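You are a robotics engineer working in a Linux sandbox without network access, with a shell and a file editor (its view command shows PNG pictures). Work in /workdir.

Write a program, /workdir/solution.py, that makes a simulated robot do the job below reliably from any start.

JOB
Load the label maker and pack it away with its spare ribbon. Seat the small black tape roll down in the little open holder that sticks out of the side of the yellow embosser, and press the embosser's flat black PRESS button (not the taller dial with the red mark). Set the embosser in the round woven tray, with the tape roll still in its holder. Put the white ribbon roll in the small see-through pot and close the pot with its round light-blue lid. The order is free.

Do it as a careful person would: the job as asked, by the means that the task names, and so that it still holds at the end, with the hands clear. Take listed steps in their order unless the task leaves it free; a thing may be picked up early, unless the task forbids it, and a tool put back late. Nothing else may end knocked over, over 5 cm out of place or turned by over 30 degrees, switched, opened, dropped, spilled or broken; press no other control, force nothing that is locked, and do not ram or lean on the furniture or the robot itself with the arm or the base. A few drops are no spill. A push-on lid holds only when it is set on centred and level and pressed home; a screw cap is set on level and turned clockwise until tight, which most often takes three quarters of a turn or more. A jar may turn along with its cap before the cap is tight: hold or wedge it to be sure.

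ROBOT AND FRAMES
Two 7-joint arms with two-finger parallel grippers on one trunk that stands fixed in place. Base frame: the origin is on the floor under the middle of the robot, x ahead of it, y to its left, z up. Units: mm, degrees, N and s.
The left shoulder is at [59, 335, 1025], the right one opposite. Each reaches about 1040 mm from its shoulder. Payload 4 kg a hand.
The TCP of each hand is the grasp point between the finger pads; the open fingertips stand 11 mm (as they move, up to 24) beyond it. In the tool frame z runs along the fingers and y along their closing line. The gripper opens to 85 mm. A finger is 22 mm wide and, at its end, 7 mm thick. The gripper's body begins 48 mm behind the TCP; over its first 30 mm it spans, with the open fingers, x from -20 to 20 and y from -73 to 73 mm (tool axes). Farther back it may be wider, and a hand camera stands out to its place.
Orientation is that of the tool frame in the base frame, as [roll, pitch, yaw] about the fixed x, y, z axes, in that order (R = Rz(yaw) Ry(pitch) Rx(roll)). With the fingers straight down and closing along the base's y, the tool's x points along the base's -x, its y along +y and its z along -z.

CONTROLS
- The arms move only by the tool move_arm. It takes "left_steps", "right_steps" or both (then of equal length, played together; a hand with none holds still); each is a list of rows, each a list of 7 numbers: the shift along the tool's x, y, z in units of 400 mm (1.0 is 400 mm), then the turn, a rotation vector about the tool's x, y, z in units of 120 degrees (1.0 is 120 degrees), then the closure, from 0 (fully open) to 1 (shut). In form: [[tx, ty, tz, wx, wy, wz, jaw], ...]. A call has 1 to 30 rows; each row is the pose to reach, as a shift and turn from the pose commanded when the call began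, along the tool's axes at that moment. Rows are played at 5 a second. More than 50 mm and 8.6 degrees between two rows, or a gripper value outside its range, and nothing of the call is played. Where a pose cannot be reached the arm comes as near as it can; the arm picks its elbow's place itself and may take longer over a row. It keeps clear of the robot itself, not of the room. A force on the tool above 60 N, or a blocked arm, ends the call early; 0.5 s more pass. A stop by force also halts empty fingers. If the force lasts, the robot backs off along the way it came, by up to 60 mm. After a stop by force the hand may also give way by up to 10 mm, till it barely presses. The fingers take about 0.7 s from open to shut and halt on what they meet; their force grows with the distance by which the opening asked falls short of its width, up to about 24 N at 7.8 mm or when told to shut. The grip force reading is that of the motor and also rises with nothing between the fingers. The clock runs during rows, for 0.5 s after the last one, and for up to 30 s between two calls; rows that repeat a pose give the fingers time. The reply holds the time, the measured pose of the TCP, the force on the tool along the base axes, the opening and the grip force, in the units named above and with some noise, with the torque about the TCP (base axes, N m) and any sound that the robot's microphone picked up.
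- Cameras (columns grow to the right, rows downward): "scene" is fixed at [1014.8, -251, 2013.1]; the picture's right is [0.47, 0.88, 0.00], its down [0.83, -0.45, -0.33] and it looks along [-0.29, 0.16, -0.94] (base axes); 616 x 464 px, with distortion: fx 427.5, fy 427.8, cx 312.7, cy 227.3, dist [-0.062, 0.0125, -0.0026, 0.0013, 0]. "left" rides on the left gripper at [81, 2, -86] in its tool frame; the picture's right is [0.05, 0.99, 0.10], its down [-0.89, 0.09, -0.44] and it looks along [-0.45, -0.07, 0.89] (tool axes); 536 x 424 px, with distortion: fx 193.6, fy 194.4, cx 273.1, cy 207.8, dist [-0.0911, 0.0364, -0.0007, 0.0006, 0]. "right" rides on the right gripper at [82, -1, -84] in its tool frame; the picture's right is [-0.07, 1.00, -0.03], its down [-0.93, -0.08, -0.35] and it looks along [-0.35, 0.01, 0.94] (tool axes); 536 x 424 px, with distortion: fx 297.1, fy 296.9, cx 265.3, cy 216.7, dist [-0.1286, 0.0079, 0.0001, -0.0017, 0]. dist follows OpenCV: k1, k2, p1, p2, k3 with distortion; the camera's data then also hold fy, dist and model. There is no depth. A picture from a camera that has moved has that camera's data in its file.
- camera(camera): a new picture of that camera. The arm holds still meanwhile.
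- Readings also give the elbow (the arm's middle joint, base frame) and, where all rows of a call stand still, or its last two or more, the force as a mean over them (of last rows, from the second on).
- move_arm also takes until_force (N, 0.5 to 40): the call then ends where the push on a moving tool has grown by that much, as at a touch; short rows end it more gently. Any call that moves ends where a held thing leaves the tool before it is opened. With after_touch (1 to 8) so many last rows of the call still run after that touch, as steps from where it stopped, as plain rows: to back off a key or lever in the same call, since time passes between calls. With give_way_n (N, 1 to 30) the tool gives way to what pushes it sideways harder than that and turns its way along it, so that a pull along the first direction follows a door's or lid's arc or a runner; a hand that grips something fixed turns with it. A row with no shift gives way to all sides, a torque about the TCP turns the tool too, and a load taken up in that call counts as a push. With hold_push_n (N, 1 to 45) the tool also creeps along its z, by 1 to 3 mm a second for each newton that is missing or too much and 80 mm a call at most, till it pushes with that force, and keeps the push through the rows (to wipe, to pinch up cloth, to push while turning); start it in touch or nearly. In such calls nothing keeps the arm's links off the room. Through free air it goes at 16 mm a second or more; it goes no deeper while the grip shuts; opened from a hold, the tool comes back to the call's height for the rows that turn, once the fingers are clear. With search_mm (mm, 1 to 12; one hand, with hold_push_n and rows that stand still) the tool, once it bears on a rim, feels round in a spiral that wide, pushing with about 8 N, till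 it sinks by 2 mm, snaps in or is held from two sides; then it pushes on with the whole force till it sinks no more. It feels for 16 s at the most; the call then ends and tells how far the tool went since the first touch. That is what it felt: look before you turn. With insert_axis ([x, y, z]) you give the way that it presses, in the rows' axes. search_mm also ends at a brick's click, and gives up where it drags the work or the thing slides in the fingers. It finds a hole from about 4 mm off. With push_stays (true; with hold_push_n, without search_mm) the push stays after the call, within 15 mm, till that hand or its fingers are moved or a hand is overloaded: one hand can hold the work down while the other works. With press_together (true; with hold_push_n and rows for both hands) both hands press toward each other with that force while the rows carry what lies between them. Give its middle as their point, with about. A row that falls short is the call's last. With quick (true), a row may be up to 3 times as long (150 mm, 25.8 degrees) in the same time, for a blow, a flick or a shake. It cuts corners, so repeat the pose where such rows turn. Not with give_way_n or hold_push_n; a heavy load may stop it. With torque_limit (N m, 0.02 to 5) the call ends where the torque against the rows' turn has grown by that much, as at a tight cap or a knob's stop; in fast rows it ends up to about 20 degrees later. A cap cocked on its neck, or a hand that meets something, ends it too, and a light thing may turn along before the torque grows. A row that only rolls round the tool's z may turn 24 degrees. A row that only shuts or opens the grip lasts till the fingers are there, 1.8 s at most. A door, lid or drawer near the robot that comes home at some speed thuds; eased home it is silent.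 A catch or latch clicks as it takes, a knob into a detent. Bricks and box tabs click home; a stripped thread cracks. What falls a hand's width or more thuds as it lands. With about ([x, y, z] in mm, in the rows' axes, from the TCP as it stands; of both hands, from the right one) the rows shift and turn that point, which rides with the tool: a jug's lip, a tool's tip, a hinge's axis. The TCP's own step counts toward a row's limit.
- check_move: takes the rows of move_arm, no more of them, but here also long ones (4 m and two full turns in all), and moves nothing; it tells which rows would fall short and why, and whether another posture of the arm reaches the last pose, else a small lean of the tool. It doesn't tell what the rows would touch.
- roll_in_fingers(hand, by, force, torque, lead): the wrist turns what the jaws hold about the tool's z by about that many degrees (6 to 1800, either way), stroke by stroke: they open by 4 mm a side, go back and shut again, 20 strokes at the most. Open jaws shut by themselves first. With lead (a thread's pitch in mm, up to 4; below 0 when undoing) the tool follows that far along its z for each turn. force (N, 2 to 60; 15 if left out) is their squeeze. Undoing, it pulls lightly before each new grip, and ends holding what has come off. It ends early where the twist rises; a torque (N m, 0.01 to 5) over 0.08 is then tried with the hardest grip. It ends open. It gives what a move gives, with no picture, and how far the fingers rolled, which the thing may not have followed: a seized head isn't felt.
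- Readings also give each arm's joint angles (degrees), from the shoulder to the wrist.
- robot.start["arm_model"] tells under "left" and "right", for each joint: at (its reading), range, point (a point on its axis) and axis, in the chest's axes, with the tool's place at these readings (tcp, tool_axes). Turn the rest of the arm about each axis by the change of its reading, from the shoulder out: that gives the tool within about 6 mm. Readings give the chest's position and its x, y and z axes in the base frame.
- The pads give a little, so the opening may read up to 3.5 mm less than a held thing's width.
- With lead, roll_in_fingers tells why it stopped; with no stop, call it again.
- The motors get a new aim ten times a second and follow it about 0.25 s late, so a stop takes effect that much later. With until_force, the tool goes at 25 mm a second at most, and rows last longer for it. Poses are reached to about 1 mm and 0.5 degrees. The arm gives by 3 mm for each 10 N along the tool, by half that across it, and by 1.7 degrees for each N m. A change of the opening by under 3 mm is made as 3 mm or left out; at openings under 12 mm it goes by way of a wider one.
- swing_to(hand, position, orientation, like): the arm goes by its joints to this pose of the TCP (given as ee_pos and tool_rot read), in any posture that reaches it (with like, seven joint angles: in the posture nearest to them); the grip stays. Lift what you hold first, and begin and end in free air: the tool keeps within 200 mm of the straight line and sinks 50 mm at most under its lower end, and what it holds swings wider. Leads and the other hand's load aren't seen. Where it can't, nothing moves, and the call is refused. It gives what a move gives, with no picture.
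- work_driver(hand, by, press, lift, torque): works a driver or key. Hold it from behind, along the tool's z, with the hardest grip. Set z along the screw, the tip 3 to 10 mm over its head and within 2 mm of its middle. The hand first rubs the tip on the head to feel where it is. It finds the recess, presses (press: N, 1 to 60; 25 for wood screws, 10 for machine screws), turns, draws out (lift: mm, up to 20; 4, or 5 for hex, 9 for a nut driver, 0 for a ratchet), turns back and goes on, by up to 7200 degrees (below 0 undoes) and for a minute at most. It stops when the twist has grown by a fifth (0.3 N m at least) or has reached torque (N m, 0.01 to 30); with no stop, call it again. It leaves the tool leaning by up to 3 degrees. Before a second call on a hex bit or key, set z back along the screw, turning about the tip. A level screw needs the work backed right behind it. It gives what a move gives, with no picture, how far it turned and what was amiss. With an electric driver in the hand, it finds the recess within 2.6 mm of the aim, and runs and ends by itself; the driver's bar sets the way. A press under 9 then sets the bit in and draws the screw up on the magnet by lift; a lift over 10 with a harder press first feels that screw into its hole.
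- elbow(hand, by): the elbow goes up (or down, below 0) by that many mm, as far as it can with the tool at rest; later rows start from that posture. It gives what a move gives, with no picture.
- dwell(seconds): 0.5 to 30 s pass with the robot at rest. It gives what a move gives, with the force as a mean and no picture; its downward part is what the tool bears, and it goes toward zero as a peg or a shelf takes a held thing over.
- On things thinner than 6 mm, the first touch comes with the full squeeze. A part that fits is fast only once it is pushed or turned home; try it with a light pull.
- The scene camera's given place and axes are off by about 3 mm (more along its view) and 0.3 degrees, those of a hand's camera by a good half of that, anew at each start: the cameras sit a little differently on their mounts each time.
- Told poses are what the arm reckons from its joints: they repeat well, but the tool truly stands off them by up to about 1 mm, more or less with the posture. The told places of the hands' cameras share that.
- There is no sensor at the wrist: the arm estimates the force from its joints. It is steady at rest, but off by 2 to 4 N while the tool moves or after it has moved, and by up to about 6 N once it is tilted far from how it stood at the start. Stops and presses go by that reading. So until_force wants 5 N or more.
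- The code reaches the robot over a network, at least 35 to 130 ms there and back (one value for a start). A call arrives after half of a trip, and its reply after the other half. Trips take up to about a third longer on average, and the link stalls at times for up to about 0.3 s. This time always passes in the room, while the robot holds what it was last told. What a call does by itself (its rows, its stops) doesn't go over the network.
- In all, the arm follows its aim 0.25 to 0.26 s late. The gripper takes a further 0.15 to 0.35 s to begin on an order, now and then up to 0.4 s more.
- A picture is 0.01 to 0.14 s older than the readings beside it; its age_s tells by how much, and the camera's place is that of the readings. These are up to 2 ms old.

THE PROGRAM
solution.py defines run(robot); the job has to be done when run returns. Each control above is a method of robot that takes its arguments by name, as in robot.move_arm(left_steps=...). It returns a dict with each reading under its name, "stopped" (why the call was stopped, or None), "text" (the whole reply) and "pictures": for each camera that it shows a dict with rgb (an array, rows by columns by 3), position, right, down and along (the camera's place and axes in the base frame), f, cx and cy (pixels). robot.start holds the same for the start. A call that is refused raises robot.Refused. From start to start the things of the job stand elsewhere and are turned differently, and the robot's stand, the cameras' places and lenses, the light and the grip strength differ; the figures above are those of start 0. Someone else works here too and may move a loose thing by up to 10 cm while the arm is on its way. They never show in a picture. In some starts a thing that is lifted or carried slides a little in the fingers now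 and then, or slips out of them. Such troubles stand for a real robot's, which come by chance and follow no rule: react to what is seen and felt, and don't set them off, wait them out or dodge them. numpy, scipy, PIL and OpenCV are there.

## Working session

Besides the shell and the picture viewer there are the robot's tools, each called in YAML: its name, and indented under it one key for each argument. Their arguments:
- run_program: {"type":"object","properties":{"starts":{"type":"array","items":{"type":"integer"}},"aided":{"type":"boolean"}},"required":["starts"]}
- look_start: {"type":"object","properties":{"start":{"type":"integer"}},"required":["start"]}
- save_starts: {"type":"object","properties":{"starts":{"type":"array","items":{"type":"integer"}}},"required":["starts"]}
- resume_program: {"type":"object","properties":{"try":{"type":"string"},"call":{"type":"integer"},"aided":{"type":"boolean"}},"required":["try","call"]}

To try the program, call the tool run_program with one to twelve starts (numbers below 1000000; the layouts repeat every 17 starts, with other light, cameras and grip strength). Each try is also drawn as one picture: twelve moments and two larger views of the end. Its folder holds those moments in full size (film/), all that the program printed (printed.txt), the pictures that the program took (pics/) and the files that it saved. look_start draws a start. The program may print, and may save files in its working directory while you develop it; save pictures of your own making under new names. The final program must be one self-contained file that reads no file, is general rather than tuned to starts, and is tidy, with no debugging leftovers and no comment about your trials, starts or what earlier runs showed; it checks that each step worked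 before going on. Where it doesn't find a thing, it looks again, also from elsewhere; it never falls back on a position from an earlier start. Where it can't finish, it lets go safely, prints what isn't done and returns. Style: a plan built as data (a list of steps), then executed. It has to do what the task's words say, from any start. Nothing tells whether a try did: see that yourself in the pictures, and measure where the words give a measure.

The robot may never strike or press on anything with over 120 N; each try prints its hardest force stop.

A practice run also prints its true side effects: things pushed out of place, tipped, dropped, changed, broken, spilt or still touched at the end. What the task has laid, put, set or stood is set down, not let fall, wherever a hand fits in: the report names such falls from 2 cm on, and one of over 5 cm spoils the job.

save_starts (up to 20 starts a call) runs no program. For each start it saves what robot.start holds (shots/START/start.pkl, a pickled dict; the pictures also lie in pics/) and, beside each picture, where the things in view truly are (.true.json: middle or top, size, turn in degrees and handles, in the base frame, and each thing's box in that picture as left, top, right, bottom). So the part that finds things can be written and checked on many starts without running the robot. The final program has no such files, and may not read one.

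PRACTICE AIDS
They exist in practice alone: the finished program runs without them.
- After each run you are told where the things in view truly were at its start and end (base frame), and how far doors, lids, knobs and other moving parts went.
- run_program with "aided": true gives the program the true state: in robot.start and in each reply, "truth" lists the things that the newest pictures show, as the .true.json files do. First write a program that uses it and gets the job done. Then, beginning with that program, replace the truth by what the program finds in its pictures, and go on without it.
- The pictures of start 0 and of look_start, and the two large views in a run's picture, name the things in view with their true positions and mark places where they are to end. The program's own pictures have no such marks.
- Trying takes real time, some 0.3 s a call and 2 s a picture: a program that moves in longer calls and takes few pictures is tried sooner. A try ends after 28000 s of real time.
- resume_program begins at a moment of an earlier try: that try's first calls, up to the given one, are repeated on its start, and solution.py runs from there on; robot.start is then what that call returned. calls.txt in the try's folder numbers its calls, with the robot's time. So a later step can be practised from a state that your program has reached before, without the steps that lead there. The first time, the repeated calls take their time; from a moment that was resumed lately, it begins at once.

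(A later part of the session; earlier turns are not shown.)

```bash
cd /workdir; wc -l src/*.py; cat src/a_head.py src/b_see.py
```

```text
  175 src/a_head.py
  330 src/b_see.py
  122 src/c_rig.py
  214 src/d_plan.py
  464 src/e_job.py
   55 src/f_run.py
 1360 total
"""Load the label maker, set it in the tray, and shut the spare ribbon in its pot."""
import copy
from collections import namedtuple
from functools import partial

import cv2
import numpy as np
from scipy import ndimage
from scipy.spatial.transform import Rotation

HANDS = ("left", "right")
UP = np.array([0.0, 0.0, 1.0])

# Shapes of the things, in mm; heights count from the thing's foot.
RADIUS = {"tape": 16.0, "ribbon": 17.5, "lid": 35.0, "pot": 31.0, "tray": 153.0}
HEIGHT = {"tape": 12.0, "ribbon": 20.0, "lid": 9.6, "pot": 47.3, "tray": 48.0, "embosser": 45.0}
TRAY_FLOOR, TRAY_FLOOR_RADIUS = 5.3, 128.0
POT_FLOOR, LID_SEAT = 4.0, 43.0
# The embosser's own frame: origin under the body's middle, x to the holder, y to the button.
BODY_HALF, BODY_ROUNDING = np.array([45.0, 80.0]), 10.0
HOLDER_AT, HOLDER_HALF, HOLDER_FLOOR, HOLDER_RIM = np.array([66.0, 20.0]), 22.3, 9.7, 19.0
BUTTON_AT, BUTTON_RADIUS, BUTTON_TOP = np.array([0.0, 45.0]), 17.2, 52.0
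DIAL_AT, DIAL_RADIUS, DIAL_TOP = np.array([0.0, -35.0]), 19.0, 65.3


class Setback(Exception):
    """A step did not go as meant and has to be taken up again."""


# ---------------------------------------------------------------- geometry

def turn_z(degrees):
    return Rotation.from_euler("z", degrees, degrees=True).as_matrix()


def heading(degrees):
    return turn_z(degrees)[:, 0]


def bearing(vector):
    return np.degrees(np.arctan2(vector[1], vector[0]))


def wrap(degrees):
    return (degrees + 180.0) % 360.0 - 180.0


def norm(vectors):
    return np.linalg.norm(vectors, axis=-1)


def unit(vectors):
    return vectors / np.maximum(norm(vectors), 1e-9)[..., None]


def apart(a, b):
    """Distance between two places as seen from above."""
    return norm(a[..., :2] - b[..., :2])


def at_height(place, z):
    return np.array([place[0], place[1], z], float)


def leaning(azimuth, lean):
    """Tool axes with a level closing line, the fingers and the camera toward the azimuth."""
    pitch = Rotation.from_euler("y", lean, degrees=True).as_matrix()
    return turn_z(azimuth) @ np.diag([1.0, -1.0, -1.0]) @ pitch


class Place(namedtuple("Place", "foot yaw", defaults=(0.0,))):
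    """Where a thing stands: the middle of its foot, and its turn in degrees."""

    def point(self, offset, height=0.0):
        return self.foot + turn_z(self.yaw) @ at_height(offset, height)

    def local(self, points):
        return (points - self.foot) @ turn_z(self.yaw)


def tip_length(gap):
    """How far the fingertips stand beyond the TCP: they swing on links as the jaws move."""
    return np.sqrt(57.15 ** 2 - (gap / 2 - 6.0) ** 2) - 32.8


def hand_points(gap):
    """Points on the skin of the gripper, its camera and the wrist, in tool axes."""
    tip, inner = tip_length(gap), gap / 2
    sections = [(tip, 11, inner, inner + 7.5), (tip - 14, 11, inner, inner + 8), (tip - 23, 12, inner, inner + 13),
                (tip - 30, 13, inner, inner + 18), (tip - 44, 19, inner + 6, inner + 21),
                (tip - 48, 13, inner + 20, inner + 38), (-48, 20, 0, 22 + 0.2 * gap),
                (-48, 12, 30, 53 + 0.27 * gap), (-66, 12, 30, 63 + 0.13 * gap), (-80, 34, 0, 42),
                (-110, 36, 0, 36), (-150, 36, 0, 36), (-220, 40, 0, 40), (-310, 48, 0, 48)]
    points = [(x, side * y, z) for z, half, near, far in sections for x in (-half, 0, half)
              for y in (near, (near + far) / 2, far) for side in (-1, 1)]
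    points += [(x, y, z) for x, z in ((62, -88), (98, -72), (112, -100)) for y in (-24, 0, 24)]
    return np.unique(np.array(points, float), axis=0)


def outside(sideways, above):
    """Distance to an upright solid, from the distances beside it and above it."""
    beyond = np.hypot(np.maximum(sideways, 0), np.maximum(above, 0))
    return beyond + np.minimum(np.maximum(sideways, above), 0)


def distance_to(name, place, points):
    """Distance from each point to a thing; below zero inside it."""
    local = place.local(points)
    flat, z = local[..., :2], local[..., 2]
    if name == "embosser":
        holder = outside((np.abs(flat - HOLDER_AT) - HOLDER_HALF).max(-1), z - HOLDER_RIM)
        return np.minimum(holder, distance_to("body", place, points))
    if name == "body":
        return np.min([outside((np.abs(flat) - BODY_HALF).max(-1), z - HEIGHT["embosser"]),
                       outside(norm(flat - BUTTON_AT) - BUTTON_RADIUS, z - BUTTON_TOP) - 3,
                       outside(norm(flat - DIAL_AT) - DIAL_RADIUS, z - DIAL_TOP) - 5], axis=0)
    if name == "tray":
        wall = np.interp(z, [0, HEIGHT[name]], [TRAY_FLOOR_RADIUS + 9, RADIUS[name] - 7])
        return outside(np.abs(norm(flat) - wall) - 8, z - HEIGHT[name])
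    return outside(norm(flat) - RADIUS[name], z - HEIGHT[name])


def clearance(points, things):
    """Least distance from a set of points (last axis but one) to any of the things."""
    least = np.full(points.shape[:-2], 100.0)
    for name, place in things.items():
        least = np.minimum(least, distance_to(name, place, points).min(-1))
    return least


class Reach:
    """What one arm can reach with its elbow up."""

    def __init__(self, start, hand):
        model = start["arm_model"][hand]
        joints = np.array(model["point"], float)
        self.shoulder = start["chest position"] + at_height(joints[0], joints[1, 2]) @ start["chest axes"]
        self.upper = norm(joints[3] - joints[1])
        self.fore = norm(joints[5] - joints[3])
        self.tool = norm(np.array(model["tcp"]) - joints[5])
        self.longest = self.upper + self.fore - 8.0

    def margin(self, position, axes):
        """Room left to the arm's limits (mm or degrees); below zero the pose is out of reach."""
        finger = axes[..., :, 2]
        wrist = position - self.tool * finger - self.shoulder
        span = norm(wrist)
        out = unit(wrist)
        lift = unit(UP - out * out[..., 2:])
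        cosine = np.clip((self.fore ** 2 + span ** 2 - self.upper ** 2) / (2 * self.fore * span), -1, 1)
        cosine, sine = cosine[..., None], np.sqrt(1 - cosine ** 2)[..., None]
        forearm, under = cosine * out - sine * lift, -sine * out - cosine * lift
        along = (forearm * finger).sum(-1)[..., None]

        def angle(a, b):
            return np.degrees(np.arccos(np.clip((unit(a) * b).sum(-1), -1, 1)))

        bend = angle(forearm, finger)
        twist = angle(finger - along * forearm, under)
        roll = angle(forearm - along * finger, axes[..., :, 0])
        return np.min([self.longest - span, 2 * (113 - bend), 2 * (bend - 12), 140 - twist, 150 - roll], axis=0)

    def eased(self, position, axes, spare=4.0):
        """The tool axes, leant toward the shoulder just as far as the position needs."""
        home = self.shoulder - position
        distance, back = norm(home), -axes[:, 2]
        cosine = (distance ** 2 + self.tool ** 2 - (self.longest - spare) ** 2) / (2 * distance * self.tool)
        excess = np.arccos(np.clip(back @ unit(home), -1, 1)) - np.arccos(np.clip(cosine, -1, 1))
        if excess <= 0:
            return axes
        return Rotation.from_rotvec(unit(np.cross(back, home)) * excess).as_matrix() @ axes

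    def azimuth(self, position):
        return bearing(position - self.shoulder)


# ---------------------------------------------------------------- seeing

LIGHT, YELLOW, RED = range(3)
WORK_AREA = (np.array([440.0, -640.0]), np.array([1000.0, 540.0]))
GRID = 2.0
LEAST_LIKENESS = {"tray": 0.15, "embosser": 0.35, "lid": 0.45, "pot": 0.25, "tape": 0.15, "ribbon": 0.4}


def circle(count):
    angles = np.arange(count) * 2 * np.pi / count
    return np.column_stack([np.cos(angles), np.sin(angles), np.zeros(count)])


class View:
    """A picture as brightness, yellowness and redness, looked up by place in the room."""

    def __init__(self, picture):
        self.picture = picture
        self.position = np.array(picture["position"], float)
        self.axes = np.column_stack([picture["right"], picture["down"], picture["along"]])
        red, green, blue = np.moveaxis(np.asarray(picture["rgb"], np.float32), 2, 0)
        warm = (red + green) / 2
        self.layers = np.dstack([np.log((red + green + blue) / 3 + 20), (warm - blue) / (warm + blue + 30),
                                 (red - 2 * green + blue) / (red + green + blue + 30)])

    def project(self, points):
        ray = (points - self.position) @ self.axes
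        x, y = np.moveaxis(ray[..., :2] / np.maximum(ray[..., 2:], 1.0), -1, 0)
        r2 = x * x + y * y
        k1, k2, p1, p2, k3 = self.picture.get("dist", np.zeros(5))
        inner = np.minimum(r2, 2.0)
        gain = 1 + inner * (k1 + inner * (k2 + inner * k3))
        u = x * gain + (2 * p1 * x * y + p2 * (r2 + 2 * x * x)) * (r2 < 2.0)
        v = y * gain + (p1 * (r2 + 2 * y * y) + 2 * p2 * x * y) * (r2 < 2.0)
        focal = self.picture["f"]
        return np.stack([self.picture["cx"] + focal * u,
                         self.picture["cy"] + self.picture.get("fy", focal) * v], -1)

    def hide(self, points):
        """Blank out what lies behind a convex body."""
        hull = cv2.convexHull(np.clip(self.project(points), -4000, 4000).astype(np.int32))
        mask = cv2.fillConvexPoly(np.zeros(self.layers.shape[:2], np.uint8), hull, 1)
        self.layers[cv2.dilate(mask, np.ones((7, 7), np.uint8)) > 0] = np.nan

    def placed_like(self, other):
        """This picture as if taken from where the other one was: for what rides with the camera."""
        view = copy.copy(self)
        view.position, view.axes = other.position, other.axes
        return view

    def at_level(self, point, z):
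        """The place at height z that is seen in the same direction as the point."""
        ray = point - self.position
        return self.position + ray * (z - self.position[2]) / ray[2]

    def sample(self, points):
        pixels = np.clip(self.project(points), -100, 4000).astype(np.float32)
        return cv2.remap(self.layers, pixels, None, cv2.INTER_LINEAR, borderValue=(np.nan,) * 3)


class Map:
    """A view laid flat on a level plane, with rings of samples round each of its points."""

    def __init__(self, view, area, z, margin=50, grid=GRID):
        self.grid, self.pad = grid, int(margin / grid) + 1
        xs, ys = (low + grid * np.arange(-self.pad, int((high - low) / grid) + 1 + self.pad)
                  for low, high in zip(*area))
        points = np.dstack([*np.meshgrid(xs, ys, indexing="ij"), np.full((len(xs), len(ys)), z)])
        self.layers = np.mean([view.sample(points + 0.4 * grid * d) for d in circle(4)], axis=0)
        self.points = self.moved(points, 0, 0)

    def moved(self, image, i, j):
        return image[self.pad + i:image.shape[0] - self.pad + i, self.pad + j:image.shape[1] - self.pad + j]

    def ring(self, layer, radius, count=12):
        image = self.layers[..., layer] if np.isscalar(layer) else layer
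        steps = np.rint(circle(count)[:, :2] * radius / self.grid).astype(int)
        return np.array([self.moved(image, i, j) for i, j in steps])

    def peaks(self, score, count):
        score = cv2.blur(np.nan_to_num(score, nan=-1.0).astype(np.float32), (2, 2), anchor=(0, 0))
        tops = np.argwhere(score == ndimage.maximum_filter(score, 13))
        tops = sorted(map(tuple, tops), key=lambda at: -score[at])[:count]
        return [(self.points[at] + [self.grid / 2, self.grid / 2, 0], float(score[at])) for at in tops]


def most(contrast, spare):
    """The contrast that holds all round a ring, but for a few spare directions."""
    return np.sort(np.nan_to_num(contrast, nan=-0.05), axis=0)[spare]


def tape_score(flat):
    band = flat.ring(LIGHT, 11)
    plain = flat.ring(YELLOW, 24) - flat.ring(YELLOW, 11)
    return np.min([most(flat.ring(LIGHT, 1) - band, 2) / 0.25, most(plain, 4) / 0.06,
                   most(flat.ring(YELLOW, 24) - flat.ring(YELLOW, 1), 4) / 0.04], axis=0)


def ribbon_score(flat):
    band = flat.ring(YELLOW, 12)
    return np.min([most(flat.ring(YELLOW, 1) - band, 1) / 0.03, most(flat.ring(YELLOW, 26) - band, 3) / 0.05,
                   (most(flat.ring(LIGHT, 12) - flat.ring(LIGHT, 26), 5) + 0.2) / 0.15], axis=0)


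def disc_yellow(flat, radius):
    return np.fmax.reduce([flat.ring(YELLOW, share * radius) for share in (0.2, 0.5, 0.82)])


def lid_score(flat):
    light = np.concatenate([flat.ring(LIGHT, 8), flat.ring(LIGHT, 24)])
    uneven = most(light, 21) + most(-light, 21)
    pale = most(light, 12) - most(flat.ring(LIGHT, 48), 9)
    blue = most(flat.ring(YELLOW, 42) - disc_yellow(flat, RADIUS["lid"]), 3)
    return 2 * np.tanh(blue / 0.2) - 2 * np.maximum(uneven - 0.1, 0) + 4 * np.minimum(pale + 0.15, 0)


def pot_score(flat):
    inside, around, rim = disc_yellow(flat, RADIUS["pot"]), flat.ring(YELLOW, 38), flat.ring(LIGHT, 28)
    edge = np.fmax((around - inside) / 0.05, (rim - flat.ring(LIGHT, 38)) / 0.15)
    shape = np.min([most(edge, 2), most(around - inside, 5) / 0.07, most(most(around, 7) - inside, 1) / 0.05], axis=0)
    pale = most(rim, 6) - most(flat.ring(LIGHT, 44), 9)
    return 2 * np.tanh(shape / 1.5) + 4 * np.minimum(pale + 0.3, 0)


SCORES = {"tape": tape_score, "ribbon": ribbon_score, "lid": lid_score, "pot": pot_score}


def spot_round(view, name, area, floor):
    flat = Map(view, area, floor + HEIGHT[name])
    return [(Place(at_height(point, floor)), score) for point, score in flat.peaks(SCORES[name](flat), 5)]


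def spot_tray(view, area, floor):
    """The tray's woven wall is a wide ring, darker than its floor and yellower than what lies round it."""
    flat = Map(view, area, floor + HEIGHT["tray"] - 6, margin=175, grid=4.0)
    light = ndimage.convolve(flat.layers[..., LIGHT], np.full((3, 3), 1 / 9))
    dark = flat.ring(light, 105, 32) - flat.ring(light, 140, 32)
    yellow = flat.ring(YELLOW, 144, 32) - flat.ring(YELLOW, 166, 32)
    wall = np.clip(np.minimum(dark / 0.15, yellow / 0.07), -0.5, 1.5)
    score = np.nansum(wall, axis=0) / np.maximum(np.isfinite(wall).sum(axis=0), 20)
    return [(Place(at_height(point, floor)), value) for point, value in flat.peaks(score, 2)]


def spot_embosser(view, area, floor):
    """Two dull discs on yellow, the right way apart; the red mark and the holder tell which is which."""
    discs = []
    for top in (BUTTON_TOP - 2, DIAL_TOP - 9):
        flat = Map(view, (area[0] - 45, area[1] + 45), floor + top)
        discs.append(flat.peaks(most(flat.ring(YELLOW, 28) - flat.ring(YELLOW, 13), 3), 5))
    found = []
    patch = np.array([radius * circle(16) for radius in (3, 6, 9, 12)])
    for button, button_score in discs[0]:
        for dial, dial_score in discs[1]:
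            if abs(apart(button, dial) - norm(BUTTON_AT - DIAL_AT)) > 12:
                continue
            yaw = wrap(bearing(button - dial) - 90)
            middle = Place(at_height((button + dial) / 2, floor), yaw)
            place = Place(middle.point(-(BUTTON_AT + DIAL_AT) / 2), yaw)
            red, other, holder, bare = (
                np.nan_to_num(view.sample(place.point(offset, top) + patch)[..., layer])
                for offset, top, layer in ((DIAL_AT, DIAL_TOP, RED), (BUTTON_AT, BUTTON_TOP, RED),
                                           (HOLDER_AT + [6, 0], HOLDER_RIM, YELLOW),
                                           (-HOLDER_AT - [6, 0], HOLDER_RIM, YELLOW)))
            sense = 2 * (np.percentile(red, 96) - np.percentile(other, 96)) + holder.mean() - bare.mean()
            found.append((place, min(button_score, dial_score) / 0.22 + np.clip(2 * sense, -0.5, 0.2)))
    return sorted(found, key=lambda item: -item[1])


def spot(view, name, area, floor):
    """Likely places of a thing, the best first, with scores that pass 1 for a good likeness."""
    if name == "tray":
        return spot_tray(view, area, floor)
    if name == "embosser":
        return spot_embosser(view, area, floor)
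    return spot_round(view, name, area, floor)


def edge(points, normals, change, bloom):
    """Rows of: a point, its outward normal, how the layers change across it, and the way blur moves it."""
    return np.column_stack([points, normals, np.tile([*change, bloom], (len(points), 1))])


def silhouette(points, normals, camera, low, high, rounding=0.0):
    """The outline of upright walls: their foot where they face the camera, else their top."""
    ray = camera - points - (low + high) / 2 * UP
    facing = (ray * normals).sum(-1, keepdims=True)
    grazed = unit(ray[:, 2:] * normals - facing * UP)
    return points + np.where(facing > 0, low + rounding, high - rounding) * UP + rounding * (grazed - normals), normals


def embosser_edges(place, camera):
    ring, turn = circle(24), turn_z(place.yaw)
    edges = [edge(place.point(BUTTON_AT, BUTTON_TOP) + BUTTON_RADIUS * ring, ring, (0, 6, 0), -1),
             edge(place.point(DIAL_AT, DIAL_TOP) + DIAL_RADIUS * ring, ring, (0, 6, 0), -1)]
    for normal in circle(4):
        along = np.cross(UP, normal)
        depth, length = np.abs(normal[:2]) @ BODY_HALF, np.abs(along[:2]) @ BODY_HALF - BODY_ROUNDING - 2
        wall = depth * normal + np.linspace(-length, length, int(length / 4))[:, None] * along
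        walls = [(wall[apart(wall, HOLDER_AT) > 36], (0.0, HEIGHT["embosser"], BODY_ROUNDING), (0, -10, 0))]
        if normal[0] > -0.5:
            side = at_height(HOLDER_AT, 0) + HOLDER_HALF * normal + np.linspace(-16, 16, 12)[:, None] * along
            walls.append((side[side[:, 0] > BODY_HALF[0] + 12], (HOLDER_RIM - 2, HOLDER_RIM), (-4, -10, 0)))
        for points, heights, change in walls:
            normals = np.tile(turn @ normal, (len(points), 1))
            edges.append(edge(*silhouette(place.foot + points @ turn.T, normals, camera, *heights), change, 0.5))
    return edges


def outline(name, place, camera):
    if name == "embosser":
        return embosser_edges(place, camera)
    if name == "tray":
        ring = circle(96)
        rim = place.foot + (HEIGHT[name] - 2) * UP + (RADIUS[name] - 5) * ring
        inside_shows = (unit(camera - rim) * ring).sum(-1) < 0.12
        return [edge(rim[inside_shows], ring[inside_shows], (3, -8, 0), 0)]
    ring, small = circle(48), circle(24)
    base, top = place.foot + RADIUS[name] * ring, HEIGHT[name] * UP
    if name == "tape":
        return [edge(place.foot + top + 6 * small, small, (-4, 0, 0), 1),
                edge(*silhouette(base, ring, camera, 0, HEIGHT[name]), (2.5, 7, 0), -1)]
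    if name == "ribbon":
        return [edge(place.foot + top + 5 * small, small, (3, -16, 0), -1), edge(base + top, ring, (-4, 10, 0), 1)]
    if name == "lid":
        return [edge(*silhouette(base, ring, camera, 4, HEIGHT[name] - 1), (0, 14, 0), 1)]
    return [edge(base + top, ring, (-4, 16, 0), 1)]


def edge_offsets(view, edges, reach):
    """How far outward each edge is seen from where it is expected, and how clear it is (1 and more is clear)."""
    points, normals, change = edges[:, :3], edges[:, 3:6], edges[:, 6:9]
    pixel = norm(points.mean(0) - view.position) / view.picture["f"]
    reach = max(reach, 1.5 * pixel)
    count = int(4 * reach / pixel) + 6
    steps = np.arange(-count, count + 1) * pixel / 4
    profile = (view.sample(points[:, None] + steps[:, None] * normals[:, None]) * change[:, None]).sum(-1)
    profile = ndimage.convolve1d(profile, np.array([1, 2, 3, 2, 1]) / 9, axis=1, mode="nearest")
    rise, steps = profile[:, 10:] - profile[:, :-10], steps[5:-5]
    seen = np.isfinite(rise[:, np.abs(steps) <= 1.5 * pixel]).all(1)
    rise = np.nan_to_num(rise)
    best = (rise * np.exp(-0.5 * (steps / reach) ** 2)).argmax(1)
    clear = rise[np.arange(len(rise)), best]
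    crest = np.maximum(rise - 0.7 * clear[:, None], 0) * (np.abs(steps - steps[best, None]) < 2 * pixel) + 1e-9
    return crest @ steps / crest.sum(1), np.where(seen, clear, np.nan), pixel


def fit(view, name, place):
    """Shift a thing till its outline lies on the picture's edges; also gives the share that does."""
    start = place.foot
    for reach in (16.0, 10.0, 5.0, 3.0, 3.0) if name == "tray" else (7.0, 4.0, 2.5, 2.0, 2.0):
        edges = np.vstack(outline(name, place, view.position))
        offsets, clear, pixel = edge_offsets(view, edges, reach)
        points, normals = edges[:, :3], edges[:, 3:6]
        rays = points - view.position
        slopes = np.column_stack([normals[:, :2], (normals * rays).sum(-1) / -rays[:, 2],
                                  np.radians(np.cross(points - place.foot, normals)[:, 2]), edges[:, 9]])
        damping = np.diag([0.01, 0.01, (pixel / 8) ** 2, 0.01, 2.0])
        pull = damping @ [0, 0, start[2] - place.foot[2], 0, 0]
        misses = np.zeros(len(edges))
        for _ in range(6):
            weights = np.clip(np.nan_to_num(clear), 0, 1.5) ** 2 / (1 + (misses / (0.4 * pixel + 0.25 * reach)) ** 2) ** 2
            change = np.linalg.solve((slopes.T * weights) @ slopes + damping, (slopes.T * weights) @ offsets + pull)
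            misses = offsets - slopes @ change
        place = Place(place.foot + change[:3] / max(1, norm(change[:3]) / 15), place.yaw + change[3])
    good = (np.nan_to_num(clear) > 0.6) & (np.abs(misses) < 0.5 * pixel + 0.4 + apart(points, place.foot) / 100)
    return place, good.sum() / max(np.isfinite(clear).sum(), 0.55 * len(edges))


def fit_at_height(view, name, place):
    """The same fit, for a thing whose height is known."""
    found, share = fit(view, name, place)
    top = view.at_level(found.foot + HEIGHT[name] * UP, place.foot[2] + HEIGHT[name])
    return Place(top - HEIGHT[name] * UP, wrap(found.yaw)), share


def sightings(view, name, area, floor, expected=None):
    """Places in an area where a thing seems to stand at that height, each with its likeness."""
    candidates = spot(view, name, area, floor)
    if expected and name == "embosser":
        candidates.append((expected, 1.0))
    found = []
    for rough, score in candidates:
        if score > 0.2:
            place, share = fit_at_height(view, name, rough)
            found.append((place, min(score, 1.5) * share ** 2))
    if name == "pot":
        lids = [lid for lid, likeness in sightings(view, "lid", area, floor) if likeness > 1.0]
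        tops = [view.at_level(lid.foot + HEIGHT["lid"] * UP, floor + HEIGHT[name]) for lid in lids]
        found = [item for item in found if all(apart(item[0].foot, top) > 30 for top in tops)]
    return [item for item in found if item[1] > LEAST_LIKENESS[name]]


def stands_at(view, name, place):
    """Whether what shows of a thing, from close by, bears out its place."""
    found, share = fit_at_height(view, name, place)
    return share > 0.35 and apart(found.foot, place.foot) < 5


def pot_is_filled(view, pot):
    """A roll in the pot, whichever way up, is a bright patch with shade round it; it shows only from above."""
    top = pot.foot + 30 * UP
    if unit(view.position - top)[2] < 0.96 or norm(view.position - top) > 400:
        return False
    middle, wall = (view.sample(top + np.array([radius * circle(24) for radius in radii]))[..., LIGHT]
                    for radii in ((3, 6, 9, 12), (17, 19, 21)))
    return np.percentile(middle, 80) - np.percentile(wall, 20) > 0.5 and stands_at(view, "pot", pot)


def around(point, reach):
    return point[:2] - reach, point[:2] + reach


class BareCounter:
    """How much bare wood lies round each point of the work area."""

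    def __init__(self, view, floor, things):
        flat = Map(view, WORK_AREA, floor, margin=0, grid=4.0)
        beside = [place.foot + 50 * circle(24) for name, place in things.items() if name in SCORES]
        wood = np.nanmedian(view.sample(np.array(beside)) if beside else flat.layers, axis=(0, 1))
        light, yellow = (np.nan_to_num(flat.layers[..., layer] - wood[layer], nan=1.0) for layer in (LIGHT, YELLOW))
        rough = ndimage.morphological_gradient(ndimage.gaussian_filter(light, 0.6), 3)
        bare = (np.abs(light) < 0.3) & (np.abs(yellow) < 0.07) & (rough < 0.13)
        self.points = flat.points
        self.room = flat.moved(ndimage.distance_transform_edt(bare), 0, 0) * flat.grid
        self.grid = flat.grid

    def at(self, points):
        cells = (points[..., :2] - self.points[0, 0, :2]) / self.grid
        return ndimage.map_coordinates(self.room, np.moveaxis(cells, -1, 0), order=1)
```

```bash
cd /workdir; cat src/c_rig.py src/d_plan.py
```

```text
# ---------------------------------------------------------------- moving

NEUTRAL = leaning(0, 25)
PARK = {"left": np.array([420.0, 410.0, 1110.0]), "right": np.array([420.0, -410.0, 1110.0])}
PARK_POSTURE = [0, 0, 0, 95, 0, 60, 0]
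ROWS_PER_CALL = 30


class Rig:
    """The two arms, moved in base coordinates."""

    def __init__(self, robot):
        self.robot = robot
        self.reply = robot.start
        self.reach = {hand: Reach(robot.start, hand) for hand in HANDS}
        self.aim = {hand: self.pose(hand) for hand in HANDS}
        self.jaws = {hand: min(85.0, self.gap(hand)) for hand in HANDS}
        self.mount = {hand: (robot.start["pictures"][hand]["position"] - position) @ axes
                      for hand, (position, axes) in self.aim.items()}
        self.camera_shift = dict.fromkeys(HANDS, 0.0)
        self.heard = ""

    def pose(self, hand):
        axes = Rotation.from_euler("xyz", self.reply[hand + "_tool_rot"], degrees=True).as_matrix()
        return np.array(self.reply[hand + "_ee_pos"], float), axes

    def gap(self, hand):
        return float(self.reply[hand + "_finger_gap"])

    def give(self, hand):
        """How far a load has pushed the tool off its aim."""
        return self.pose(hand)[0] - self.aim[hand][0]

    def view(self, camera):
        """A new picture; that of a hand has the hand itself blanked out."""
        view = View(self.robot.camera(camera=camera)["pictures"][camera])
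        if camera in HANDS:
            position, axes = self.pose(camera)
            view.position += self.camera_shift[camera] * view.axes[:, 2]
            gap = np.clip(self.gap(camera), 0, 85)
            skin, tip = hand_points(gap), tip_length(gap)
            for side in (-1, 1):
                for low, high in ((tip - 31, tip), (tip - 49, tip - 29), (-70, tip - 43)):
                    part = (side * skin[:, 1] >= 0) & (skin[:, 2] >= low) & (skin[:, 2] <= high)
                    view.hide(position + skin[part] @ axes.T)
        return view

    def swing_home(self, hand):
        angles = Rotation.from_matrix(NEUTRAL).as_euler("xyz", degrees=True)
        self.reply = self.robot.swing_to(hand=hand, position=PARK[hand].tolist(),
                                         orientation=angles.tolist(), like=PARK_POSTURE)
        self.aim[hand] = self.pose(hand) if self.reply["stopped"] else (PARK[hand], NEUTRAL)

    def play(self, paths, **options):
        """Play a list of poses for each hand given; True if all were reached."""
        count = len(next(iter(paths.values())))
        for first in range(0, count, ROWS_PER_CALL):
            rows = {}
            for hand, path in paths.items():
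                origin, frame = self.aim[hand]
                part = path[first:first + ROWS_PER_CALL]
                rows[hand + "_steps"] = [
                    np.r_[(position - origin) @ frame / 400,
                          Rotation.from_matrix(frame.T @ axes).as_rotvec(degrees=True) / 120,
                          np.clip(1 - self.jaws[hand] / 85, 0, 1)].tolist() for position, axes in part]
                self.aim[hand] = part[-1]
            self.reply = self.robot.move_arm(**rows, **options)
            self.heard += "".join(line for line in self.reply["text"].splitlines() if line.startswith("heard"))
            if self.reply["stopped"] or "out of reach" in self.reply["text"]:
                for hand in paths:
                    position, axes = self.pose(hand)
                    asked = self.aim[hand][1]
                    kept = Rotation.from_matrix(axes.T @ asked).magnitude() < np.radians(1.5)
                    self.aim[hand] = position, asked if kept else axes
                return False
        return True

    def route(self, hand, position, axes, count):
        """A straight way there, with the camera never turning through the wrist's far side."""
        origin, frame = self.aim[hand]
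        first, last = (Rotation.from_matrix(NEUTRAL.T @ r).as_rotvec() for r in (frame, axes))
        path = []
        for share in np.arange(1, count) / count:
            point = origin + share * (position - origin)
            turned = NEUTRAL @ Rotation.from_rotvec(first + share * (last - first)).as_matrix()
            path.append((point, self.reach[hand].eased(point, turned, spare=-2.0)))
        return path + [(position, axes)]

    def move_all(self, goals, step=35.0, hold=0, **options):
        """Move hands together to (position, axes), by about `step` mm a row."""
        count = max(1, *(int(np.ceil(norm(goal[0] - self.aim[hand][0]) / step)) for hand, goal in goals.items()))
        while True:
            paths = {hand: self.route(hand, *goal, count) for hand, goal in goals.items()}
            turns = [Rotation.from_matrix([axes for _, axes in [self.aim[hand]] + path])
                     for hand, path in paths.items()]
            widest = np.degrees(max((r[:-1].inv() * r[1:]).magnitude().max() for r in turns))
            if widest <= 7.5:
                return self.play({hand: path + path[-1:] * hold for hand, path in paths.items()}, **options)
            if count > 400:
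                raise Setback("a pose lies out of reach")
            count = int(np.ceil(count * widest / 7.0))

    def move(self, hand, position, axes=None, **options):
        return self.move_all({hand: (position, self.aim[hand][1] if axes is None else axes)}, **options)

    def shift(self, hand, by, **options):
        return self.move(hand, self.aim[hand][0] + by, **options)

    def set_jaws(self, hand, gap):
        self.jaws[hand] = gap
        self.play({hand: [self.aim[hand]] * 3})


    def lower(self, hand, position, axes=None, step=4.0, force=6.0):
        """Feel the way down to a position; gives how far above it a touch, felt twice, ended that."""
        short = np.inf
        while not self.move(hand, position, axes, step=step, hold=2, until_force=force):
            before, short = short, self.aim[hand][0][2] - position[2]
            if before - short < 1.5:
                return short
        return 0.0


# ---------------------------------------------------------------- choosing poses

LEANS = np.arange(3, 49, 3)
LEAN_AXES = np.array([leaning(0, lean) for lean in LEANS])
HOVER = 68.0
GRIP_HEIGHT = {"tape": 4.0, "ribbon": 11.0, "lid": 2.0}
OPENING = {"tape": 46.0, "ribbon": 49.0, "lid": 84.0}
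RELEASE = {"tape": 40.0, "ribbon": 43.0, "lid": 82.0}
GOES_TO = {"tape": "embosser", "ribbon": "pot", "lid": "pot"}
PRESS_OFFSET = np.array([10.0, 0.0, -tip_length(0)])
CARRY_LIFT, TURN_LIFT = 66.0, 14.0
STAND_OFF = 7.0

Grasp = namedtuple("Grasp", "cost hand lean axes")
Carry = namedtuple("Carry", "cost goal holds lift")


def strain(margin, room):
    """What a pose costs for lying near the arm's limits or near other things."""
    return np.maximum(0.5 * np.maximum(25 - margin, 0) + 5 * np.maximum(-margin, 0),
                      np.maximum(12 - room, 0) + 5 * np.maximum(2 - room, 0))


def without(things, *names):
    return {name: place for name, place in things.items() if name not in names}


def grip_offset(name, lean):
    """From a thing's foot to the TCP that holds it, in tool axes; the fingers' lowest corner sets the height."""
    behind = np.clip(2 / np.tan(np.radians(lean)), 5, 11)
    corner = np.array([-behind, 0.0, GRIP_HEIGHT[name]])
    return corner @ leaning(0, lean) + [11.0, 0.0, -tip_length(2 * RADIUS[name] - 1)]


def destination(name, things):
    """Where the foot of a small thing is to end."""
    if name == "tape":
        return things["embosser"].point(HOLDER_AT, HOLDER_FLOOR)
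    return things["pot"].foot + (POT_FLOOR if name == "ribbon" else LID_SEAT) * UP


def entrance(name, things):
    """The middle of the rim that a small thing has to pass; the fingers fit into neither holder nor pot."""
    if name == "tape":
        return things["embosser"].point(HOLDER_AT, HOLDER_RIM)
    return things["pot"].foot + HEIGHT["pot"] * UP


def best_by_lean(reach, point, offsets, azimuths, gap, others, extra=0.0):
    """For each lean, the least cost of working at a point, and the tool axes that have it."""
    axes = np.array([turn_z(azimuth) for azimuth in azimuths]) @ LEAN_AXES[:, None]
    position = point + np.einsum("laij,lj->lai", axes, offsets)
    margin = np.minimum(reach.margin(position, axes), reach.margin(position + 50 * UP, axes) + 15)
    room = clearance(position[:, :, None] + hand_points(gap) @ axes.swapaxes(-1, -2), others)
    costs = strain(margin, room) + 0.04 * np.abs(wrap(azimuths - reach.azimuth(point))) + extra
    return costs.min(1), axes[np.arange(len(LEANS)), costs.argmin(1)]


def any_azimuth(reach, point):
    return reach.azimuth(point) + np.arange(-100, 101, 10)


def pick_options(reach, name, things, bare):
    foot = things[name].foot
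    azimuths = any_azimuth(reach, foot)
    across = np.array([heading(azimuth + 90) for azimuth in azimuths])
    spots = np.outer([-1, 1], OPENING[name] / 2 + np.array([8, 22])).ravel()
    clutter = 0.4 * np.maximum(12 - bare.at(foot + spots[:, None, None] * across), 0).sum(0)
    offsets = [grip_offset(name, lean) for lean in LEANS]
    others = {other: place for other, place in without(things, name).items() if apart(place.foot, foot) > 20}
    return best_by_lean(reach, foot, offsets, azimuths, OPENING[name], others, clutter - clutter.min())


def put_options(reach, name, things):
    foot = destination(name, things)
    offsets = [grip_offset(name, lean) for lean in LEANS]
    others = without(things, name, GOES_TO[name])
    if name != "tape":
        foot = things["pot"].foot + (LID_SEAT - GRIP_HEIGHT[name]) * UP
        return best_by_lean(reach, foot, offsets, any_azimuth(reach, foot), RELEASE[name], others)
    skews = np.tile([-14, -7, 0, 7, 14], 2)
    azimuths = things["embosser"].yaw + np.repeat([0, 180], 5) + skews
    others["body"] = things["embosser"]
    extra = 0.1 * np.abs(skews) + np.repeat([12, 0], 5)  # from over the body, the hand hides the embosser
    return best_by_lean(reach, foot + 5 * UP, offsets, azimuths, RELEASE[name], others, extra)


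def cheapest(options):
    """The best grasp, given each hand's costs and tool axes by lean."""
    return min((Grasp(cost + lean, hand, lean, frame) for hand, (costs, frames) in options.items()
                for cost, lean, frame in zip(costs, LEANS, frames)), key=lambda grasp: grasp.cost)


def plan_grasp(reaches, name, things, bare):
    """A hand and a lean that serve both where the thing is and where it goes, so that it stays level."""
    options = {}
    for hand, reach in reaches.items():
        costs, frames = pick_options(reach, name, things, bare)
        options[hand] = costs + put_options(reach, name, things)[0], frames
    return cheapest(options)


def plan_press(reaches, point, others):
    offsets = np.tile(PRESS_OFFSET, (len(LEANS), 1))
    return cheapest({hand: best_by_lean(reach, point, offsets, any_azimuth(reach, point), 0.0, others)
                     for hand, reach in reaches.items()})


def wall_holds(normal):
    """Poses in which shut fingers lay an edge flat on one wall of the embosser, in its own frame."""
    along = np.cross(UP, normal)
    wall = normal * (np.abs(normal[:2]) @ BODY_HALF)
    positions, frames, costs = [], [], []
    for outward in np.radians(np.arange(12, 55, 6)):
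        for sideways in np.radians(np.arange(-60, 61, 5)):
            z = -np.sin(outward) * normal - np.cos(outward) * (np.cos(sideways) * UP + np.sin(sideways) * along)
            edge_line = unit(np.cross(normal, z))
            inward = np.cross(edge_line, z)
            for x, depth, half_edge in ((edge_line, 7.5, 11), (-edge_line, 7.5, 11), (inward, 11, 7.5)):
                drop = half_edge * abs(edge_line[2]) + 2 * depth * inward[2]
                height = max(26.0, drop + (HOLDER_RIM + 3 if normal[0] > 0.5 else 10))
                positions.append(wall + height * UP - depth * inward - tip_length(0) * z)
                frames.append(np.column_stack([x, np.cross(z, x), z]))
                costs.append(11 - half_edge + 1.5 * max(0, height - 28) + 4 * max(0, height - 35))
    positions, frames, skin = np.array(positions), np.array(frames), hand_points(0.0)
    points = positions[:, None] + skin @ frames.transpose(0, 2, 1)
    own_room = clearance(points[:, skin[:, 2] < tip_length(0) - 20], {"embosser": Place(np.zeros(3))})
    own_side = (points @ normal).min(-1)
    return positions, frames, points, costs + 5 * np.maximum(3 - own_room, 0) + 2 * np.maximum(16 - own_side, 0)


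def footprint(embosser, height=0.0):
    corners = [(x, y) for x in (-1, 0, 1) for y in np.linspace(-1, 1, 7)]
    points = np.vstack([corners * (BODY_HALF - 3), HOLDER_AT + np.array(corners) * HOLDER_HALF])
    return np.array([embosser.point(point, height) for point in points])


def in_tray(things):
    return apart(footprint(things["embosser"]), things["tray"].foot).max() < TRAY_FLOOR_RADIUS + 10


def best_carry(reaches, things, walls, goals, lift):
    """The best of the goals, with the two opposite walls and the hold on each that get the embosser there."""
    source, others = things["embosser"], without(things, "embosser")

    def rate(reach, place, positions, frames, points):
        turn = turn_z(place.yaw)
        position, axes = place.foot + positions @ turn.T, turn @ frames
        margin = np.minimum(reach.margin(position, axes), reach.margin(position + lift * UP, axes))
        near = {name: other for name, other in others.items() if apart(other.foot, place.foot) < 200 + RADIUS[name]}
        return strain(margin, clearance(place.foot + points @ turn.T, near))

    best = Carry(np.inf, None, None, lift)
    for quarter in walls:
        if heading(source.yaw + quarter)[1] < 0.3:
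            continue
        choices = {}
        for hand, side in zip(HANDS, (quarter, (quarter + 180) % 360)):
            positions, frames, points, costs = walls[side]
            shape = positions, frames, points + STAND_OFF * heading(side)
            at_source = rate(reaches[hand], source, *shape)
            keep = np.argsort(costs + at_source)[:70]
            choices[hand] = [part[keep] for part in shape], costs[keep], at_source[keep], heading(side)
        least = sum((costs + at_source).min() for _, costs, at_source, _ in choices.values())
        for goal, total in sorted(goals, key=lambda item: item[1]):
            if heading(goal.yaw + quarter)[1] < 0.2 or total + least >= best.cost:
                continue
            holds = {}
            for hand, (shape, costs, at_source, normal) in choices.items():
                costs = costs + np.maximum(at_source, rate(reaches[hand], goal, *shape))
                total += costs.min() + 0.02 * abs(wrap(goal.yaw - source.yaw))
                holds[hand] = shape[0][costs.argmin()], shape[1][costs.argmin()], normal
            if total < best.cost:
                best = Carry(total, goal, holds, lift)
    return best


def tray_goals(reaches, things, bare):
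    """Places for the embosser in the tray, each with the cost of seating the tape roll there."""
    tray = things["tray"].foot
    reach = min(reaches.values(), key=lambda arm: apart(arm.shoulder, tray))
    fetch = LEANS + (pick_options(reach, "tape", without(things, "embosser"), bare)[0] if "tape" in things else 0)
    goals = []
    for yaw in range(-180, 180, 10):
        for toward in (90, 140, 180, 225, 270):
            goal = Place(tray + TRAY_FLOOR * UP + 20 * heading(toward) - turn_z(yaw) @ [6.0, 3.0, 0.0], yaw)
            seat = fetch + put_options(reach, "tape", {"embosser": goal, "tray": things["tray"]})[0]
            goals.append((goal, 0.6 * min(seat.min() - fetch.min(), 90)))
    return goals


def plan_carry(reaches, things, bare):
    """The way into the tray; where that is awkward, a turn on the counter that makes it easy."""
    source = things["embosser"]
    walls = {quarter: wall_holds(heading(quarter)) for quarter in (0, 90, 180, 270)}
    goals = tray_goals(reaches, things, bare)
    best = best_carry(reaches, things, walls, goals, TURN_LIFT if in_tray(things) else CARRY_LIFT)
    if best.cost < 45 or in_tray(things):
        return best
    nearer = np.clip(things["tray"].foot[0] - source.foot[0], -60, 40)
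    away = 40 * np.sign(source.foot[1] - things["tray"].foot[1])
    for turn in (-70, -50, -30, 30, 50, 70):
        stops = [Place(source.foot + [x, y, 0], wrap(source.yaw + turn)) for x in (0, nearer) for y in (0, away)]
        rooms = [clearance(footprint(stop, 8.0), without(things, "embosser")) for stop in stops]
        stops = [(stop, 0.1 * max(60 - room, 0)) for stop, room in zip(stops, rooms) if room > 10]
        first = best_carry(reaches, things, walls, stops, 2 * TURN_LIFT)
        if first.cost + 10 < best.cost:
            second = best_carry(reaches, {**things, "embosser": first.goal}, walls, goals, CARRY_LIFT)
            cost = max(first.cost, second.cost) + 0.2 * min(first.cost, second.cost) + 5
            if cost < best.cost:
                best = first._replace(cost=cost)
    return best
```

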